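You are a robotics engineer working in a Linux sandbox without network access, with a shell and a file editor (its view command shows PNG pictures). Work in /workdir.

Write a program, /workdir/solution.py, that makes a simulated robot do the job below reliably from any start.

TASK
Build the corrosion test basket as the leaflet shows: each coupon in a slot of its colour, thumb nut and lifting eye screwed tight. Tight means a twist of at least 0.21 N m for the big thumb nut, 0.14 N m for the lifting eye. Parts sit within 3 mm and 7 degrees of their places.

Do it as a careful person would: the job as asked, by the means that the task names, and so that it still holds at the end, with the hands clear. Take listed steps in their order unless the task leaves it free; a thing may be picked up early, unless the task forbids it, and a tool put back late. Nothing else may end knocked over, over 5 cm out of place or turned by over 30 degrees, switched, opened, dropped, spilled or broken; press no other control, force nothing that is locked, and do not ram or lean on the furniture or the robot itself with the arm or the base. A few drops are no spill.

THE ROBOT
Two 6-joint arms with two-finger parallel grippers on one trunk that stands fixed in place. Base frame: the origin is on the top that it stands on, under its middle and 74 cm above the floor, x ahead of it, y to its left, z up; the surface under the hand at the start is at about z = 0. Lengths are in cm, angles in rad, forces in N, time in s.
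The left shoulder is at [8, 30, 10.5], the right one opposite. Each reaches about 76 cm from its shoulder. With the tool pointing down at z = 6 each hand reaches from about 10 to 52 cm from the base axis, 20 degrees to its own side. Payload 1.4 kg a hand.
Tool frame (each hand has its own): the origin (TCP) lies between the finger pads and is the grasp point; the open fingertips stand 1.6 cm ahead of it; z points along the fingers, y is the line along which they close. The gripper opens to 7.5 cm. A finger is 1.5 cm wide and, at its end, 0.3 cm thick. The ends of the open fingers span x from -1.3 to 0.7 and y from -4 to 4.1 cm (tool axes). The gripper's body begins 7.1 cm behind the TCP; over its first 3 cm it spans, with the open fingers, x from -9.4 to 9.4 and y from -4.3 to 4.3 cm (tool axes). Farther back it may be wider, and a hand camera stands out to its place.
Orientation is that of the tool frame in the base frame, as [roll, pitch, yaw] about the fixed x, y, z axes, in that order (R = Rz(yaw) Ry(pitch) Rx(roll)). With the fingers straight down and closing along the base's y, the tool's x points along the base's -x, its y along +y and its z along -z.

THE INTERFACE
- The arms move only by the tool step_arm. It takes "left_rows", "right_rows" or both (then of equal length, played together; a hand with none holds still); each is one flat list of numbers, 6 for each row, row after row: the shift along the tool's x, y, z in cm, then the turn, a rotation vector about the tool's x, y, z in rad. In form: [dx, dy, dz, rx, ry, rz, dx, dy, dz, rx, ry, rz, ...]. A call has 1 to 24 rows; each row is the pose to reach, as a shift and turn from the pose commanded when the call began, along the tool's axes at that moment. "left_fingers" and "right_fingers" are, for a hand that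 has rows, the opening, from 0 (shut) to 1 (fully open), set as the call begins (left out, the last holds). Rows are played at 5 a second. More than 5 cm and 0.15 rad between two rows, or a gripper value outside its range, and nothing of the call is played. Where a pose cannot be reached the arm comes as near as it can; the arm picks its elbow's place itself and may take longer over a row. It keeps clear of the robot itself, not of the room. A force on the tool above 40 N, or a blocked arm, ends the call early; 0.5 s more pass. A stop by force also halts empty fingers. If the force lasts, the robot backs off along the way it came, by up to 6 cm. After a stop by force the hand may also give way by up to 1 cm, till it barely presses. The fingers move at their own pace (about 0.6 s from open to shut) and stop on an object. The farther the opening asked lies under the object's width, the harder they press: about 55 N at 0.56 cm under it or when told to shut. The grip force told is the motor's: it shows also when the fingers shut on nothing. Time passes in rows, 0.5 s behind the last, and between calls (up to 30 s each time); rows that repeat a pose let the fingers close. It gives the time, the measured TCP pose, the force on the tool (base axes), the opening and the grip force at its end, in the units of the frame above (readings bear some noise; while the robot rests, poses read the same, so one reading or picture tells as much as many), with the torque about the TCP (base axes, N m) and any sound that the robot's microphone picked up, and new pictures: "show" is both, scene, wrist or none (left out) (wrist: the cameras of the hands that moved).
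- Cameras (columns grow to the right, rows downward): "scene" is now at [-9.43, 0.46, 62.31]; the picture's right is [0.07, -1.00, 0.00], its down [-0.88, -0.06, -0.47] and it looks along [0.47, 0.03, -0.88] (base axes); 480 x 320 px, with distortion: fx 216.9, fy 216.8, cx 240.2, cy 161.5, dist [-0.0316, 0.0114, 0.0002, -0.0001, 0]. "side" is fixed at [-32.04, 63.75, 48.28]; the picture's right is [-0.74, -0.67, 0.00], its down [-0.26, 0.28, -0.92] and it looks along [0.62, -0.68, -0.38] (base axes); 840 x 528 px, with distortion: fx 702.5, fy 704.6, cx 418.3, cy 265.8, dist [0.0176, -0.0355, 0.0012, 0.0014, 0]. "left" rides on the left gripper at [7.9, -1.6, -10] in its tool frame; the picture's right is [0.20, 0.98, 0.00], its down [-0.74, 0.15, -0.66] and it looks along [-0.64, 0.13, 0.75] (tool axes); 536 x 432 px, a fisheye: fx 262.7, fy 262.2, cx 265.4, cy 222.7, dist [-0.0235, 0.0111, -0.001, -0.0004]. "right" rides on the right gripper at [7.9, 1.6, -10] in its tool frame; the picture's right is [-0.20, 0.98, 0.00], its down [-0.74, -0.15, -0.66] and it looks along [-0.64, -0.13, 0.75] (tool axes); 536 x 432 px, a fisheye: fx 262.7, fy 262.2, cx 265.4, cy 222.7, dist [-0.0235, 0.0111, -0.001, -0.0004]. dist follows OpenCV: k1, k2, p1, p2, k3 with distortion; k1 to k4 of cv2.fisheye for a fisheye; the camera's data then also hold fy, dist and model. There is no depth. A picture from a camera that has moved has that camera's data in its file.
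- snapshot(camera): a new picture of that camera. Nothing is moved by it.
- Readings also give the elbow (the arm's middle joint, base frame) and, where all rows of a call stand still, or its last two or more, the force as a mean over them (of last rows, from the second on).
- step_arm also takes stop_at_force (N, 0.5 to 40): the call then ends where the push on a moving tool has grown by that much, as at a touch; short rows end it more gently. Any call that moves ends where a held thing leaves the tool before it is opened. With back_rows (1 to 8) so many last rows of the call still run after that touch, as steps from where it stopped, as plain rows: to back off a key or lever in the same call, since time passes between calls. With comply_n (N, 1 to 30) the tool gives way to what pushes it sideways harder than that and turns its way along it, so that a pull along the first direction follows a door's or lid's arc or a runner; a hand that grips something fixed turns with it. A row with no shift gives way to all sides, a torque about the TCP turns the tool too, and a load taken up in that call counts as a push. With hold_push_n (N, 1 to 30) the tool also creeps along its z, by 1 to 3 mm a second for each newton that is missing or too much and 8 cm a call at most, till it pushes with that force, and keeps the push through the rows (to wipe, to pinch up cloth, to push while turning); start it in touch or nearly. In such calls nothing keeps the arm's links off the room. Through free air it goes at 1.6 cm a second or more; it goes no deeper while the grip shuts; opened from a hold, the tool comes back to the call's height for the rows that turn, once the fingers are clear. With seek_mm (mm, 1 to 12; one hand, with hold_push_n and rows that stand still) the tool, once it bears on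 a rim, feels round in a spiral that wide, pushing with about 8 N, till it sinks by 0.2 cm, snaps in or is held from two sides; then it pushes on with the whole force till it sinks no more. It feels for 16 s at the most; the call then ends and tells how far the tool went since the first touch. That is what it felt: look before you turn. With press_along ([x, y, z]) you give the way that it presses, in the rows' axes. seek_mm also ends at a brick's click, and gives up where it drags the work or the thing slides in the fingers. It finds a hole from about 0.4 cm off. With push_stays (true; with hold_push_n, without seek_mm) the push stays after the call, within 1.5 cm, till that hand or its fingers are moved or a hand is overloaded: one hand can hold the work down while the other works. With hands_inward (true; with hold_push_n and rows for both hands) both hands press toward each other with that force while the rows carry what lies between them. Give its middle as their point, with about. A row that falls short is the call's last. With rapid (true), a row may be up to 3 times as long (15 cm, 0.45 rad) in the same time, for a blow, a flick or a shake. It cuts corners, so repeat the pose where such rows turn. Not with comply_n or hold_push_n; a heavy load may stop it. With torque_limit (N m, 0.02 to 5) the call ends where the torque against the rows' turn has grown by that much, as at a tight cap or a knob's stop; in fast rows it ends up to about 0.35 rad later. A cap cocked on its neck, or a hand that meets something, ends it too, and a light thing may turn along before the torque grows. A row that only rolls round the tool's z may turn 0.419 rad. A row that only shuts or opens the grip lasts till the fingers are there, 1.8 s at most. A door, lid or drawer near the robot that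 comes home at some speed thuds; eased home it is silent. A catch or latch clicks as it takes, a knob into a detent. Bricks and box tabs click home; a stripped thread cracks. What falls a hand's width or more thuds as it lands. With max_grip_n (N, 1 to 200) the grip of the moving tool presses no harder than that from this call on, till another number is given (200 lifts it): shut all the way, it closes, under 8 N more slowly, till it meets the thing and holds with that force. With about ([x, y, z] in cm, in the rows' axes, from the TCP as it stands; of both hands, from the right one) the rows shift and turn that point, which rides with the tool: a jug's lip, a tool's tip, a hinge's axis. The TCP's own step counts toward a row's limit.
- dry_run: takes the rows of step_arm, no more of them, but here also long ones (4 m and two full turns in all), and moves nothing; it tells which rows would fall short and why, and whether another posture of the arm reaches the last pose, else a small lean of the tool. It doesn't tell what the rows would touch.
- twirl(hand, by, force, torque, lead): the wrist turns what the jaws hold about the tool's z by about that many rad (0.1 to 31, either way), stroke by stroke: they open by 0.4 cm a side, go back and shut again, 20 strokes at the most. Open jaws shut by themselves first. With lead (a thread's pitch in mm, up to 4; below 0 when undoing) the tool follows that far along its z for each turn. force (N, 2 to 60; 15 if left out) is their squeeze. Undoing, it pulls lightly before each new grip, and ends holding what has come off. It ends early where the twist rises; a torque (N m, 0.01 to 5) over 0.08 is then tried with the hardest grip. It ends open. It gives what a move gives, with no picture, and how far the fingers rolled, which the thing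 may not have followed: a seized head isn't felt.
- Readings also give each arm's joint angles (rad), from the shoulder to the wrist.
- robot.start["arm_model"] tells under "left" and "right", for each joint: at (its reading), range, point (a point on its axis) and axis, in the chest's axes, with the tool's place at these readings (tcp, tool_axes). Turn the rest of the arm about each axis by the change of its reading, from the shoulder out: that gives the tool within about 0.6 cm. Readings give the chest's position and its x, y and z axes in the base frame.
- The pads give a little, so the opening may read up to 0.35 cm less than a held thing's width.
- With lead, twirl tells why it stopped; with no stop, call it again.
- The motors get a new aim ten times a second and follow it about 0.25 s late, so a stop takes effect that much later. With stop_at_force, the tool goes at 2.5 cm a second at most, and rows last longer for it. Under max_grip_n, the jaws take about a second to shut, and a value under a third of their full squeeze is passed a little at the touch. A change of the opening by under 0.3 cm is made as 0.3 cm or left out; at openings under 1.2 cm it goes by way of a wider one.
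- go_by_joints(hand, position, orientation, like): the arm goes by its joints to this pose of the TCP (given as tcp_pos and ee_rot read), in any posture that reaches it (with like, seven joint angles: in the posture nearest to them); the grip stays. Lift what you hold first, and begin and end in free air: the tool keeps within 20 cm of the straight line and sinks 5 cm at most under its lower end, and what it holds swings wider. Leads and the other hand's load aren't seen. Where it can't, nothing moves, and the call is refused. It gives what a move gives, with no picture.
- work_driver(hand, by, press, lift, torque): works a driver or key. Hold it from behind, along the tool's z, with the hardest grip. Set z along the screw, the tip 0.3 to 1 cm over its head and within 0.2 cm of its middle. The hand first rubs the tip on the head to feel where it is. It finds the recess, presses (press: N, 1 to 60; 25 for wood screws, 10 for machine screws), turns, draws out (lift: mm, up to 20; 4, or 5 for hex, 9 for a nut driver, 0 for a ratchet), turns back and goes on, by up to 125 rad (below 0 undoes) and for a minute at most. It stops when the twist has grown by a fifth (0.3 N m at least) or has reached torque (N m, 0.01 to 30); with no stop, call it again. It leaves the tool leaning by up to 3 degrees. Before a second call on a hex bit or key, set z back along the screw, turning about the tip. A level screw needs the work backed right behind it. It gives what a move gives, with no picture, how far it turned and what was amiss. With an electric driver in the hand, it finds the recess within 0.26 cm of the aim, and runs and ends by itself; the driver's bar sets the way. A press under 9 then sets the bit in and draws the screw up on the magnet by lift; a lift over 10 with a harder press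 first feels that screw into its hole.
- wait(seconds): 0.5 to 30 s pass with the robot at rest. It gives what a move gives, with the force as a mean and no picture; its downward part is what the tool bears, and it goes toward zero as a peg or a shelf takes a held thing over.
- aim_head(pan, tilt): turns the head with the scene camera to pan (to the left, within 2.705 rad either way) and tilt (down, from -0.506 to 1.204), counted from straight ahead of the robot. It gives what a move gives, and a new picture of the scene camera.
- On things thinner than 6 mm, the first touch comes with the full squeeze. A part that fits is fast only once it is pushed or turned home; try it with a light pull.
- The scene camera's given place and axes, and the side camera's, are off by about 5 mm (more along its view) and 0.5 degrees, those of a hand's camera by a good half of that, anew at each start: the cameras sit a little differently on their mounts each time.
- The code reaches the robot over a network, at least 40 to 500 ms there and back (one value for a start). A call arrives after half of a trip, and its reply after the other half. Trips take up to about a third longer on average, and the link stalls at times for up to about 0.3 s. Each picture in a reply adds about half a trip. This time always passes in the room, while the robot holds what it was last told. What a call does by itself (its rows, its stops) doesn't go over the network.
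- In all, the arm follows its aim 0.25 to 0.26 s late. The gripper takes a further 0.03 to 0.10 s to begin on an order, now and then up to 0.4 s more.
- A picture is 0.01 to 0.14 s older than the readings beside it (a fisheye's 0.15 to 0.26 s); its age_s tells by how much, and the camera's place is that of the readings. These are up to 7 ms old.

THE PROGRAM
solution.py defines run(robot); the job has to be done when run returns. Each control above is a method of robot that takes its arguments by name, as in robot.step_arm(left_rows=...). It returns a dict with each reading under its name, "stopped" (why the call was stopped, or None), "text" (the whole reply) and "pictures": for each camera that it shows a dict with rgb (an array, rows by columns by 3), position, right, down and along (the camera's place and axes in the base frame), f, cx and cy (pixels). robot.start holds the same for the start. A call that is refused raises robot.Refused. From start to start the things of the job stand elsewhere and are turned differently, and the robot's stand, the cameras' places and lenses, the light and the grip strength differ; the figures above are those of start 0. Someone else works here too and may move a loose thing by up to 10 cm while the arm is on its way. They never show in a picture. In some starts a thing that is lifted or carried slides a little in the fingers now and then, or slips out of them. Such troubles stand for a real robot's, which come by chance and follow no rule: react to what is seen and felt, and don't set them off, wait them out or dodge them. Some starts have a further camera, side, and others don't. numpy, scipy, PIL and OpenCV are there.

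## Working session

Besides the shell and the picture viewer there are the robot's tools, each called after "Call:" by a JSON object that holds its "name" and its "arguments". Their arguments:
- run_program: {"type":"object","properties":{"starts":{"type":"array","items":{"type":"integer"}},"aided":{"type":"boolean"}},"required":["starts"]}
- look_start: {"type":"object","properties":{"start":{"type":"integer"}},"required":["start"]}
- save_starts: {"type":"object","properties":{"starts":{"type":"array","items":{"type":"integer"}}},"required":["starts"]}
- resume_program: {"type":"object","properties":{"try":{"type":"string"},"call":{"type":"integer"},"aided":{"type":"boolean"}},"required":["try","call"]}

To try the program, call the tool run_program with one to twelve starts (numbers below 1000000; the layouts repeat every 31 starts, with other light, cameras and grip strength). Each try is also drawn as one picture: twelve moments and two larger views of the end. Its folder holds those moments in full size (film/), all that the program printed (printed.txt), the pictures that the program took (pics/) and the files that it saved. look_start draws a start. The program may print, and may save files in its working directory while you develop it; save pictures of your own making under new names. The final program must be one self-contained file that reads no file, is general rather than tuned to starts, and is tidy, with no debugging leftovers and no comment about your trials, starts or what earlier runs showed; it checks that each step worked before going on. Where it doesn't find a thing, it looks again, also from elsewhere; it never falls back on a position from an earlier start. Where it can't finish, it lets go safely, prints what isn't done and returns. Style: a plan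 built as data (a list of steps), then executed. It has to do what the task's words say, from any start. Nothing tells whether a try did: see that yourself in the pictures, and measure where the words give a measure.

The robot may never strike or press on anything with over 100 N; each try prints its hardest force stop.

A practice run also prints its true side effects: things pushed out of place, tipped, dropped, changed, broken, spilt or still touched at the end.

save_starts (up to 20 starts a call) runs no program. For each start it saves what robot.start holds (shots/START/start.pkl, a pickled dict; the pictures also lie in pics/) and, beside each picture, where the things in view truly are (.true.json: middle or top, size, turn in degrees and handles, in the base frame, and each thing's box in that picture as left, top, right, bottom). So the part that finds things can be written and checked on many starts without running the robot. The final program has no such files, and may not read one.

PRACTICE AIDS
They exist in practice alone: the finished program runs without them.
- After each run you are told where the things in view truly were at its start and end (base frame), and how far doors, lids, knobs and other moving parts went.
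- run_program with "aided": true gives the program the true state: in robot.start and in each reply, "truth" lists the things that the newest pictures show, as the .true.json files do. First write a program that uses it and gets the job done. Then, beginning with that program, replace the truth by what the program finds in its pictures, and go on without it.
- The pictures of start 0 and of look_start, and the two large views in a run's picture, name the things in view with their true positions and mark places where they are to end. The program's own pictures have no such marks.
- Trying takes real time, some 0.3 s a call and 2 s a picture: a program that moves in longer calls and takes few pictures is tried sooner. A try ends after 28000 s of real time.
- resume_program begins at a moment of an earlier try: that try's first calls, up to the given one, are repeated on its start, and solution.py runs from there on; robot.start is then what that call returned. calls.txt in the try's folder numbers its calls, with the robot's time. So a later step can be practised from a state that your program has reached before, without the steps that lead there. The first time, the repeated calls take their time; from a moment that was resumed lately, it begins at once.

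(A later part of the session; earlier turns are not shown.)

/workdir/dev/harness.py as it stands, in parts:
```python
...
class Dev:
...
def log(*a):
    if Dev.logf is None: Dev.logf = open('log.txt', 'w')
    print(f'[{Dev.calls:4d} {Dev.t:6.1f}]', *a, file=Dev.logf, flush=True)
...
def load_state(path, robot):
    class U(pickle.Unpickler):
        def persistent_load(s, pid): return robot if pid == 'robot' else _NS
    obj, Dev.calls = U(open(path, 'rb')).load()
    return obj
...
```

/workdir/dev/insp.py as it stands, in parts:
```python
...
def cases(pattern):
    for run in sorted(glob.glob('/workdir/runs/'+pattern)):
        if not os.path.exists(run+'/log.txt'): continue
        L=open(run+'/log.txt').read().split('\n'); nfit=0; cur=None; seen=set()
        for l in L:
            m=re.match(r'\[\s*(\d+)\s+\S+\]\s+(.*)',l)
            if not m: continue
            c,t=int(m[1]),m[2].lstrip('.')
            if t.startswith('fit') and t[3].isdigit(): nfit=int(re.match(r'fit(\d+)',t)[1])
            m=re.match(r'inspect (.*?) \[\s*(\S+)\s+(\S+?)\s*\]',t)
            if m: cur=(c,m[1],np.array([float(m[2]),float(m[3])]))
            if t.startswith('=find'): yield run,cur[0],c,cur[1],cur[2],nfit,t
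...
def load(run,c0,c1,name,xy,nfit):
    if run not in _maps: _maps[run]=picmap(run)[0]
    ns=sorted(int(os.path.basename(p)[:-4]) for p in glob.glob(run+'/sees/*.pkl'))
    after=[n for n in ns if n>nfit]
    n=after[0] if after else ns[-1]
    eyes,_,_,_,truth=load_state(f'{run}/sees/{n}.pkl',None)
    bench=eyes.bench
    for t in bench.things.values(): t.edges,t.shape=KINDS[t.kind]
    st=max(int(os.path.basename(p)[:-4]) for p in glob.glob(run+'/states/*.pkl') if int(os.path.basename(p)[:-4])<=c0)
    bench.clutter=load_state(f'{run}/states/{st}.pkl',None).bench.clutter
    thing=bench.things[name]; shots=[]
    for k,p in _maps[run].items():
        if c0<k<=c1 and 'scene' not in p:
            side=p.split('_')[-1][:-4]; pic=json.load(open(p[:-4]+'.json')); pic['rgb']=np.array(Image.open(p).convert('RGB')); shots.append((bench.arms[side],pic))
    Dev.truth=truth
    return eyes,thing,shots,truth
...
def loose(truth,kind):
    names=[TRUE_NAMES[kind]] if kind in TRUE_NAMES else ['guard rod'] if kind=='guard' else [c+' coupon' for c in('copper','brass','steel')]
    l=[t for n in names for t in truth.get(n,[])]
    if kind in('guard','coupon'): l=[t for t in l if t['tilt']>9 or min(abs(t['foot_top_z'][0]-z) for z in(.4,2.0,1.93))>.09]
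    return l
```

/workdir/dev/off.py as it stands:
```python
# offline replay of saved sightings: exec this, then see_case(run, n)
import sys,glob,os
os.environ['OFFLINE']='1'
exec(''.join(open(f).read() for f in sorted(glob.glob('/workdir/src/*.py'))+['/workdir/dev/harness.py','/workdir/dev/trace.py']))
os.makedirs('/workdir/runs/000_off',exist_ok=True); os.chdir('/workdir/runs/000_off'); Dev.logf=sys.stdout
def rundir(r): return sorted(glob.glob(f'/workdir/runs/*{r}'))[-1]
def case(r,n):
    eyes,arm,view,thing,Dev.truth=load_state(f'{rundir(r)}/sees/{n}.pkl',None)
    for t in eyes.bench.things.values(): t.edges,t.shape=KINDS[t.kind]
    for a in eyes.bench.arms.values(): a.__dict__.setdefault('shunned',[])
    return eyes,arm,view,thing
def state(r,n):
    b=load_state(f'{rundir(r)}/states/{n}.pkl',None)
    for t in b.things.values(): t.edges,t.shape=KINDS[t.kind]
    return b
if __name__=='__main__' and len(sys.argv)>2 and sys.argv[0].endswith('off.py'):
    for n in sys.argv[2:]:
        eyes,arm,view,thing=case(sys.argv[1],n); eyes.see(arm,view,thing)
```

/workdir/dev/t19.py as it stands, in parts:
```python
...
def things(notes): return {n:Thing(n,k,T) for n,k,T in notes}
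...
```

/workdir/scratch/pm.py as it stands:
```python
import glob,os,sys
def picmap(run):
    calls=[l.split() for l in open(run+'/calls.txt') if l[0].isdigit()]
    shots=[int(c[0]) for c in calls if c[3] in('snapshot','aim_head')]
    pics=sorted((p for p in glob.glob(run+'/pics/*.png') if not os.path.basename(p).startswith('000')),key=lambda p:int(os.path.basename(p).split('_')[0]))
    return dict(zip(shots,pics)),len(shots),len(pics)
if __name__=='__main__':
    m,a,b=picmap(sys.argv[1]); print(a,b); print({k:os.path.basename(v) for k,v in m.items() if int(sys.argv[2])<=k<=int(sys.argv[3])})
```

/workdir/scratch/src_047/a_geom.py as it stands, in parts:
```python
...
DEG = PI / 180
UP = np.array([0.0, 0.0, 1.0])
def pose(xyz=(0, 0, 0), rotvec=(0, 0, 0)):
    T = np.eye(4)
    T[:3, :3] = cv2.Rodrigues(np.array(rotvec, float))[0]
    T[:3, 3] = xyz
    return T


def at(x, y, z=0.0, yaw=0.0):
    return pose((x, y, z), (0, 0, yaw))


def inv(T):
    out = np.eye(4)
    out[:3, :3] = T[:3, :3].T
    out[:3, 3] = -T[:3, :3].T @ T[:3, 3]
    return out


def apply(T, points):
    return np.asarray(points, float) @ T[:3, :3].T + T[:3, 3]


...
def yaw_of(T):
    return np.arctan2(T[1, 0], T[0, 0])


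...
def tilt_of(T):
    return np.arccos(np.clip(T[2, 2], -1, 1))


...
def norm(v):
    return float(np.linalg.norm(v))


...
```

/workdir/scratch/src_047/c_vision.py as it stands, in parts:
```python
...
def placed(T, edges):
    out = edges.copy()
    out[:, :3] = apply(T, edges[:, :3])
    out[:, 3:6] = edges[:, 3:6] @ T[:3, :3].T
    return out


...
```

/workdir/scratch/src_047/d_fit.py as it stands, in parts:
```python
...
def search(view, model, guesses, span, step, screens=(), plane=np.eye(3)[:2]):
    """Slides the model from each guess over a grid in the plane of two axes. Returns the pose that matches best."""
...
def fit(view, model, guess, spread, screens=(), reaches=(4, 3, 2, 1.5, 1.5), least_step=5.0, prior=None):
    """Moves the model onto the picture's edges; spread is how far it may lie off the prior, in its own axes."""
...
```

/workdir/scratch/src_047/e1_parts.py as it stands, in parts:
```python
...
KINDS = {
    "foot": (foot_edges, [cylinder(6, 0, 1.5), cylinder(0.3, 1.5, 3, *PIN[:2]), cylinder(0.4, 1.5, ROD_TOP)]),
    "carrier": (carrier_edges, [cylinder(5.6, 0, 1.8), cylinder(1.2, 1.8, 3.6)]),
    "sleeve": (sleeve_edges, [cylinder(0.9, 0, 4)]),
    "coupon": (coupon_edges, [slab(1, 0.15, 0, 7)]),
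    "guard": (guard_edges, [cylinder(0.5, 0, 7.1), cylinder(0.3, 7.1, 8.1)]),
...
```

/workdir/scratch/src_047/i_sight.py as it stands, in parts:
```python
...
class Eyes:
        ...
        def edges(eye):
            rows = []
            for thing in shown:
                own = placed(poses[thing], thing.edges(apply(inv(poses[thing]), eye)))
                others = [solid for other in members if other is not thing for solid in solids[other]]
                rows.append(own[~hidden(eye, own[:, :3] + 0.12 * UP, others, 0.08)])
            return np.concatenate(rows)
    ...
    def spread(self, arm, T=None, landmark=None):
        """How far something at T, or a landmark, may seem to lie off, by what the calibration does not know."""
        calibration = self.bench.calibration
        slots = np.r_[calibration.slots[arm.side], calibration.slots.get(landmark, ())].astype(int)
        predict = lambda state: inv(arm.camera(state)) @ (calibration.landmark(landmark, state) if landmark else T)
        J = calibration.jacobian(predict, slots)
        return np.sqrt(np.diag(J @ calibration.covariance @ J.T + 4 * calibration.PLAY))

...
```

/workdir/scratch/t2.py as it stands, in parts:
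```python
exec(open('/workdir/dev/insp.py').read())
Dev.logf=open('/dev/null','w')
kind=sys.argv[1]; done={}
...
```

```bash
cd /workdir; cat > scratch/t3.py <<'E'
exec(open('/workdir/dev/insp.py').read())
Dev.logf=open('/dev/null','w'); fit=_fit
part=int(sys.argv[1]); k=0
for run in sorted(glob.glob('/workdir/runs/04[1-8]_*')):
    if not os.path.exists(run+'/log.txt'): continue
    ns=[int(m[1]) for m in re.finditer(r'fit(\d+) spot_coupon',open(run+'/log.txt').read())]
    got=0
    for n in ns:
        if not os.path.exists(f'{run}/sees/{n}.pkl'): continue
        eyes,arm,view,thing,truth=load_state(f'{run}/sees/{n}.pkl',None)
        for t in eyes.bench.things.values(): t.edges,t.shape=KINDS[t.kind]
        l=[u for u in loose(truth,'coupon') if norm(np.array(u['centre'])-thing.middle)<3]
        if not l: continue
        got+=1; k+=1
        if got>10 or k%2!=part: continue
        frame, screens = thing.pose @ inv(thing.posture), eyes.screens(arm, [thing]); frame=at(*frame[:2, 3], 0, yaw_of(frame)); posture=thing.posture
        model = lambda eye: placed(posture, thing.edges(apply(inv(posture), eye)))
        guess = search(view, model, [frame @ at(0, 0, 0, yaw * DEG) for yaw in (0,-3,3,-6,6)], 2.0, 0.15, screens)
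        a=fit(view, model, guess, [1, 1, eyes.spread(arm, frame)[2], 0.005, 0.005, 0.2], screens)
        P=a.pose@posture@at(0,0,3.5); m2=lambda eye: placed(at(0,0,-3.5),thing.edges(eye+3.5*UP))
        bs=[]
        for rx in (0,-12,12):
            g=P@pose(rotvec=(rx*DEG,0,0)) if abs(P[2,1])>.5 else P@pose(rotvec=(0,rx*DEG,0))
            g=search(view,m2,[g],0.6,0.1,screens)
            bs.append(fit(view,m2,g,[.6,.6,.6,.15,.15,.15],screens,(6,5,4,3,2,1.5,1.5)))
        b=max(bs,key=lambda f:f.count)
        sh=lambda T:f'{T[:3,3]} tilt {tilt_of(T)/DEG:.0f} roll {np.arcsin(abs(T[2,0]))/DEG:.0f}'
        print(run[-3:],n,l[0]['centre'],l[0]['tilt'],'| level',sh(P),f'{a.share:.2f} {a.count}','| free',sh(b.pose),f'{b.share:.2f} {b.count}',[f.count for f in bs],flush=True)
E
(python3 scratch/t3.py 0 > scratch/g.txt 2>&1 &  python3 scratch/t3.py 1 > scratch/c.txt 2>&1; wait); cat scratch/g.txt scratch/c.txt | sort -k1,1n -k2,2n | cut -c1-200
```

```text
215 105 [35.0, -0.5, 1.0] 90 | level [36.23 -0.1   0.99] tilt 90 roll 90 0.84 47 | free [36.22 -0.11  0.99] tilt 90 roll 89 0.91 51 [51, 36, 28]
215 107 [35.0, -0.5, 1.0] 90 | level [36.12 -0.1   0.96] tilt 90 roll 90 0.75 42 | free [36.09  0.35  0.97] tilt 85 roll 78 0.84 47 [45, 42, 47]
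215 116 [13.8, 1.7, 1.0] 90 | level [15.05  1.9   1.06] tilt 90 roll 90 0.93 52 | free [15.3   2.56  1.22] tilt 76 roll 67 1.00 56 [53, 28, 56]
215 118 [13.8, 1.7, 1.0] 90 | level [15.02  2.1   1.03] tilt 90 roll 90 0.95 53 | free [15.03  2.13  1.02] tilt 90 roll 89 0.93 52 [52, 42, 51]
222 111 [44.5, 2.7, 1.0] 90 | level [44.37  2.94  0.88] tilt 90 roll 90 1.00 56 | free [44.39  2.94  0.85] tilt 90 roll 89 1.00 56 [56, 56, 56]
222 113 [44.5, 2.7, 1.0] 90 | level [44.34  2.94  1.05] tilt 90 roll 90 0.82 46 | free [44.32  2.97  1.12] tilt 91 roll 89 0.82 46 [46, 34, 46]
222 120 [13.9, -3.4, 1.0] 90 | level [13.69 -3.24  0.89] tilt 90 roll 90 1.00 56 | free [13.69 -3.19  0.96] tilt 91 roll 89 1.00 56 [56, 56, 56]
222 122 [13.9, -3.4, 1.0] 90 | level [13.76 -3.37  1.09] tilt 90 roll 90 0.96 54 | free [13.65 -3.15  1.17] tilt 95 roll 85 0.77 43 [40, 43, 41]
234 104 [38.8, -4.7, 0.2] 90 | level [37.93 -5.62 -0.11] tilt 90 roll 0 0.61 28 | free [39.28 -6.51 -2.17] tilt 87 roll 2 0.88 49 [46, 49, 46]
234 107 [38.8, -4.7, 0.2] 90 | level [37.43 -5.69 -0.17] tilt 90 roll 0 1.00 51 | free [37.43 -5.69 -0.16] tilt 90 roll 0 1.00 51 [51, 51, 34]
234 115 [16.2, -7.5, 0.2] 90 | level [14.98 -7.95  0.04] tilt 90 roll 0 0.75 42 | free [14.95 -7.92 -0.03] tilt 90 roll 8 1.00 56 [56, 56, 56]
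234 118 [16.2, -7.5, 0.2] 90 | level [15.59 -7.44  0.08] tilt 90 roll 0 0.73 41 | free [15.38 -7.56  0.11] tilt 88 roll 0 0.96 54 [54, 39, 27]
235 108 [34.8, -5.9, 0.2] 90 | level [36.48 -5.61 -0.2 ] tilt 90 roll 0 1.00 56 | free [36.41 -5.6  -0.12] tilt 89 roll 0 1.00 56 [56, 56, 56]
235 110 [34.8, -5.9, 0.2] 90 | level [36.54 -5.46 -0.22] tilt 90 roll 0 1.00 56 | free [36.55 -5.46 -0.23] tilt 90 roll 0 1.00 56 [56, 56, 56]
235 112 [34.8, -5.9, 0.2] 90 | level [36.29 -5.57  0.14] tilt 90 roll 0 0.86 48 | free [36.24 -5.57  0.1 ] tilt 88 roll 0 1.00 56 [56, 56, 56]
235 113 [34.8, -5.9, 0.2] 90 | level [36.47 -5.64 -0.2 ] tilt 90 roll 0 1.00 56 | free [36.44 -5.64 -0.17] tilt 89 roll 0 1.00 56 [56, 56, 56]
235 119 [34.8, -5.9, 0.2] 90 | level [36.52 -5.62 -0.21] tilt 90 roll 0 1.00 56 | free [36.57 -5.64 -0.28] tilt 90 roll 0 1.00 56 [56, 56, 56]
235 126 [34.8, -5.9, 0.2] 90 | level [36.51 -5.7  -0.28] tilt 90 roll 0 0.93 52 | free [36.76 -5.86 -0.67] tilt 92 roll 3 1.00 56 [56, 56, 56]
235 128 [34.8, -5.9, 0.2] 90 | level [36.45 -5.72 -0.21] tilt 90 roll 0 1.00 56 | free [36.48 -5.73 -0.25] tilt 90 roll 2 1.00 56 [56, 56, 56]
235 130 [34.8, -5.9, 0.2] 90 | level [36.46 -5.65 -0.18] tilt 90 roll 0 0.98 55 | free [36.47 -5.66 -0.19] tilt 90 roll 0 1.00 56 [56, 55, 56]
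235 131 [34.8, -5.9, 0.2] 90 | level [36.39 -5.58 -0.18] tilt 90 roll 0 1.00 56 | free [36.36 -5.58 -0.16] tilt 89 roll 0 1.00 56 [56, 56, 56]
235 136 [34.8, -5.9, 0.2] 90 | level [36.51 -5.61 -0.26] tilt 90 roll 0 1.00 56 | free [36.58 -5.63 -0.37] tilt 90 roll 1 1.00 56 [56, 56, 56]
236 75 [23.7, -10.8, 3.0] 76 | level [ 24.04 -11.46   1.92] tilt 90 roll 0 0.86 18 | free [ 24.4  -11.57   1.83] tilt 88 roll 15 0.54 20 [13, 20, 10]
236 78 [23.7, -10.8, 3.0] 76 | level [ 25.07 -10.67   1.98] tilt 90 roll 0 0.64 9 | free [ 24.03 -11.22   2.  ] tilt 87 roll 1 0.63 17 [11, 17, 9]
236 81 [23.7, -10.8, 3.0] 76 | level [ 24.31 -10.96   1.9 ] tilt 90 roll 0 0.60 15 | free [ 24.29 -10.89   2.16] tilt 101 roll 1 0.56 20 [20, 13, 16]
236 85 [23.7, -10.8, 3.0] 76 | level [ 24.25 -10.25   1.9 ] tilt 90 roll 0 0.24 7 | free [ 24.16 -10.74   3.07] tilt 75 roll 1 0.73 41 [41, 11, 12]
236 89 [23.7, -10.8, 3.0] 76 | level [ 24.14 -10.84   1.99] tilt 90 roll 0 0.69 20 | free [ 24.19 -10.74   2.82] tilt 76 roll 7 1.00 54 [54, 54, 40]
236 93 [23.7, -10.8, 3.0] 76 | level [ 24.17 -10.63   1.97] tilt 90 roll 0 0.56 14 | free [ 24.25 -10.71   2.96] tilt 74 roll 8 0.98 55 [55, 55, 38]
236 96 [23.7, -10.8, 3.0] 76 | level [23.62 -9.14  1.91] tilt 90 roll 0 0.43 10 | free [23.83 -9.58  2.26] tilt 81 roll 3 0.82 18 [10, 8, 18]
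236 100 [23.7, -10.8, 3.0] 76 | level [ 24.12 -10.72   1.95] tilt 90 roll 0 0.62 16 | free [ 24.15 -10.77   2.92] tilt 75 roll 8 1.00 56 [56, 56, 31]
236 104 [23.7, -10.8, 3.0] 76 | level [ 24.21 -10.65   1.95] tilt 90 roll 0 0.46 11 | free [ 24.31 -10.67   2.98] tilt 73 roll 9 1.00 56 [54, 56, 35]
236 107 [23.7, -10.8, 3.0] 76 | level [23.71 -9.17  1.93] tilt 90 roll 0 0.29 7 | free [23.72 -9.6   2.23] tilt 83 roll 2 1.00 15 [10, 8, 15]
237 118 [36.6, 2.5, 1.0] 90 | level [35.88  2.37  0.83] tilt 90 roll 90 1.00 56 | free [36.1   2.6   0.16] tilt 94 roll 81 0.89 50 [49, 38, 50]
237 119 [36.6, 2.5, 1.0] 90 | level [35.89  2.36  0.89] tilt 90 roll 90 1.00 56 | free [35.86  2.34  0.94] tilt 89 roll 89 1.00 56 [56, 35, 50]
237 121 [36.6, 2.5, 1.0] 90 | level [35.83  2.37  1.01] tilt 90 roll 90 0.88 49 | free [35.82  2.61  1.11] tilt 89 roll 89 0.89 50 [50, 50, 37]
239 54 [24.7, -5.3, 4.7] 37 | level [23.41 -5.45  4.85] tilt 140 roll 5 0.53 29 | free [23.18 -4.97  5.43] tilt 147 roll 5 0.79 44 [44, 42, 35]
239 56 [24.7, -5.3, 4.7] 37 | level [23.41 -5.52  4.76] tilt 140 roll 5 0.52 28 | free [23.01 -4.69  5.78] tilt 147 roll 5 0.82 46 [46, 46, 29]
239 58 [24.7, -5.3, 4.7] 37 | level [22.89 -7.02  4.89] tilt 140 roll 5 0.43 22 | free [23.47 -5.97  6.09] tilt 139 roll 8 0.70 39 [39, 31, 17]
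239 59 [24.7, -5.3, 4.7] 37 | level [25.   -5.9   4.09] tilt 43 roll 3 0.28 11 | free [24.56 -5.82  3.92] tilt 30 roll 18 0.56 19 [10, 19, 19]
239 61 [24.7, -5.3, 4.7] 37 | level [23.84 -6.24  4.1 ] tilt 43 roll 3 0.49 18 | free [23.44 -5.42  4.67] tilt 39 roll 6 0.81 44 [31, 32, 44]
239 64 [24.7, -5.3, 4.7] 37 | level [24.19 -5.64  4.02] tilt 43 roll 3 0.97 33 | free [23.94 -5.49  4.61] tilt 24 roll 1 0.87 33 [33, 23, 26]
239 67 [24.7, -5.3, 4.7] 37 | level [23.66 -5.31  4.47] tilt 43 roll 3 0.74 39 | free [23.64 -5.31  4.58] tilt 37 roll 2 0.93 39 [39, 38, 39]
239 69 [24.7, -5.3, 4.7] 37 | level [23.99 -6.04  4.11] tilt 43 roll 3 0.56 20 | free [24.03 -6.02  3.96] tilt 38 roll 3 1.00 35 [32, 30, 35]
239 72 [24.7, -5.3, 4.7] 37 | level [23.54 -5.3   4.51] tilt 43 roll 3 0.75 40 | free [23.57 -5.31  4.59] tilt 37 roll 1 0.98 44 [43, 44, 44]
239 74 [24.7, -5.3, 4.7] 37 | level [24.   -6.01  4.11] tilt 43 roll 3 0.50 18 | free [24.03 -6.    3.92] tilt 39 roll 4 0.97 34 [32, 29, 34]
240 80 [29.4, 5.8, 1.0] 90 | level [29.46  6.    0.94] tilt 90 roll 90 0.95 53 | free [29.49  6.01  0.91] tilt 90 roll 90 0.95 53 [53, 44, 53]
240 83 [29.4, 5.8, 1.0] 90 | level [29.72  6.15  1.04] tilt 90 roll 90 0.41 23 | free [29.73  6.13  0.27] tilt 84 roll 81 1.00 56 [56, 56, 37]
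240 86 [29.4, 5.8, 1.0] 90 | level [29.38  5.92  0.9 ] tilt 90 roll 90 1.00 56 | free [29.38  5.93  0.92] tilt 89 roll 88 1.00 56 [56, 54, 54]
240 89 [29.4, 5.8, 1.0] 90 | level [29.36  5.95  0.9 ] tilt 90 roll 90 0.61 34 | free [29.69  6.02  0.28] tilt 83 roll 81 1.00 56 [56, 56, 34]
240 98 [11.7, -5.4, 1.0] 90 | level [12.03 -6.    1.01] tilt 90 roll 90 0.95 53 | free [11.17 -6.87  0.57] tilt 102 roll 72 1.00 56 [48, 56, 47]
240 100 [11.7, -5.4, 1.0] 90 | level [11.44 -5.73  1.07] tilt 90 roll 90 0.91 51 | free [11.33 -5.66  1.45] tilt 110 roll 67 1.00 56 [51, 56, 51]
241 67 [18.6, -13.2, 2.0] 90 | level [ 18.2  -13.34   1.38] tilt 90 roll 0 0.00 0 | free [ 17.84 -13.42   1.32] tilt 100 roll 4 1.00 15 [0, 0, 15]
241 70 [18.6, -13.2, 2.0] 90 | level [ 18.02 -13.38   1.72] tilt 90 roll 0 0.00 0 | free [ 17.87 -13.22   1.45] tilt 98 roll 7 0.96 23 [0, 0, 23]
241 73 [18.6, -13.2, 2.0] 90 | level [ 17.87 -13.36   1.81] tilt 90 roll 0 1.00 30 | free [ 17.87 -13.39   1.8 ] tilt 90 roll 3 0.97 38 [12, 38, 17]
241 76 [18.6, -13.2, 2.0] 90 | level [ 17.91 -13.45   1.82] tilt 90 roll 0 1.00 24 | free [ 17.92 -13.46   1.82] tilt 90 roll 1 1.00 22 [22, 0, 0]
241 79 [18.6, -13.2, 2.0] 90 | level [ 18.09 -13.4    1.71] tilt 90 roll 0 0.00 0 | free [ 18.09 -13.4    1.71] tilt 90 roll 0 0.00 0 [0, 0, 0]
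241 82 [18.6, -13.2, 2.0] 90 | level [ 17.88 -13.36   1.86] tilt 90 roll 0 1.00 30 | free [ 17.88 -13.39   1.89] tilt 90 roll 0 1.00 33 [33, 33, 27]
241 85 [18.6, -13.2, 2.0] 90 | level [ 17.86 -13.45   1.84] tilt 90 roll 0 1.00 24 | free [ 17.87 -13.45   1.84] tilt 90 roll 0 1.00 22 [22, 0, 0]
241 88 [18.6, -13.2, 2.0] 90 | level [ 18.02 -13.41   1.7 ] tilt 90 roll 0 0.00 0 | free [ 18.02 -13.41   1.7 ] tilt 90 roll 0 0.00 0 [0, 0, 0]
241 91 [18.6, -13.2, 2.0] 90 | level [ 17.84 -13.39   1.84] tilt 90 roll 0 1.00 30 | free [ 17.84 -13.38   1.83] tilt 90 roll 1 1.00 30 [30, 14, 17]
241 92 [18.6, -13.2, 2.0] 90 | level [ 18.16 -13.28   1.47] tilt 90 roll 0 0.00 0 | free [ 18.16 -13.28   1.47] tilt 90 roll 0 0.00 0 [0, 0, 0]
242 86 [23.1, -3.2, 2.9] 75 | level [21.99 -4.54  1.86] tilt 90 roll 0 0.54 13 | free [22.08 -4.6   1.89] tilt 91 roll 6 0.82 28 [18, 28, 15]
242 89 [23.1, -3.2, 2.9] 75 | level [22.34 -3.39  1.88] tilt 90 roll 0 0.11 2 | free [22.27 -3.4   1.89] tilt 85 roll 10 0.49 18 [18, 14, 8]
242 92 [23.1, -3.2, 2.9] 75 | level [22.68 -2.71  1.82] tilt 90 roll 0 0.83 10 | free [22.45 -2.69  1.87] tilt 96 roll 5 0.66 25 [12, 25, 12]
242 93 [23.1, -3.2, 2.9] 75 | level [22.3  -3.88  3.44] tilt 90 roll 0 0.41 21 | free [22.46 -3.42  2.68] tilt 105 roll 6 1.00 41 [41, 30, 41]
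242 96 [23.1, -3.2, 2.9] 75 | level [22.04 -3.87  3.47] tilt 90 roll 0 0.36 19 | free [21.99 -3.92  3.38] tilt 100 roll 9 0.86 48 [40, 48, 40]
242 99 [23.1, -3.2, 2.9] 75 | level [22.41 -4.19  3.62] tilt 90 roll 0 0.54 30 | free [22.39 -3.49  2.78] tilt 105 roll 5 0.89 50 [38, 50, 41]
242 100 [23.1, -3.2, 2.9] 75 | level [21.02 -3.66  2.5 ] tilt 90 roll 90 0.53 19 | free [21.23 -4.13  2.5 ] tilt 95 roll 64 0.83 24 [22, 24, 21]
242 103 [23.1, -3.2, 2.9] 75 | level [22.33 -3.61  2.69] tilt 90 roll 90 0.79 27 | free [22.21 -3.9   2.53] tilt 88 roll 82 0.91 30 [30, 30, 29]
242 106 [23.1, -3.2, 2.9] 75 | level [21.84 -3.91  2.5 ] tilt 90 roll 90 0.62 20 | free [22.08 -4.2   2.34] tilt 81 roll 78 0.91 29 [28, 27, 29]
242 109 [23.1, -3.2, 2.9] 75 | level [20.86 -4.01  2.5 ] tilt 90 roll 90 0.57 17 | free [21.39 -4.1   2.45] tilt 77 roll 77 0.70 21 [17, 15, 21]
243 86 [29.6, 0.4, 2.0] 90 | level [29.71 -0.04  2.15] tilt 90 roll 0 0.96 54 | free [29.64 -0.11  2.3 ] tilt 89 roll 3 1.00 56 [56, 56, 56]
243 89 [29.6, 0.4, 2.0] 90 | level [29.38  0.01  1.84] tilt 90 roll 0 1.00 22 | free [29.26 -0.08  2.04] tilt 91 roll 1 1.00 46 [22, 20, 46]
243 97 [14.1, -13.3, 0.2] 90 | level [ 13.49 -13.44   0.18] tilt 90 roll 0 0.98 55 | free [ 13.46 -13.34   0.32] tilt 91 roll 0 0.98 55 [55, 55, 55]
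243 99 [14.1, -13.3, 0.2] 90 | level [ 13.94 -13.52   0.47] tilt 90 roll 0 0.62 35 | free [ 13.99 -13.56   0.61] tilt 96 roll 6 0.75 42 [41, 33, 42]
245 80 [32.0, -4.2, 1.0] 90 | level [32.38 -4.08  1.23] tilt 90 roll 90 0.61 34 | free [32.4  -4.08  1.25] tilt 90 roll 81 0.86 48 [48, 39, 37]
245 82 [32.0, -4.2, 1.0] 90 | level [32.75 -4.08  0.99] tilt 90 roll 90 0.71 40 | free [32.72 -4.09  1.12] tilt 93 roll 87 0.70 38 [38, 38, 35]
```

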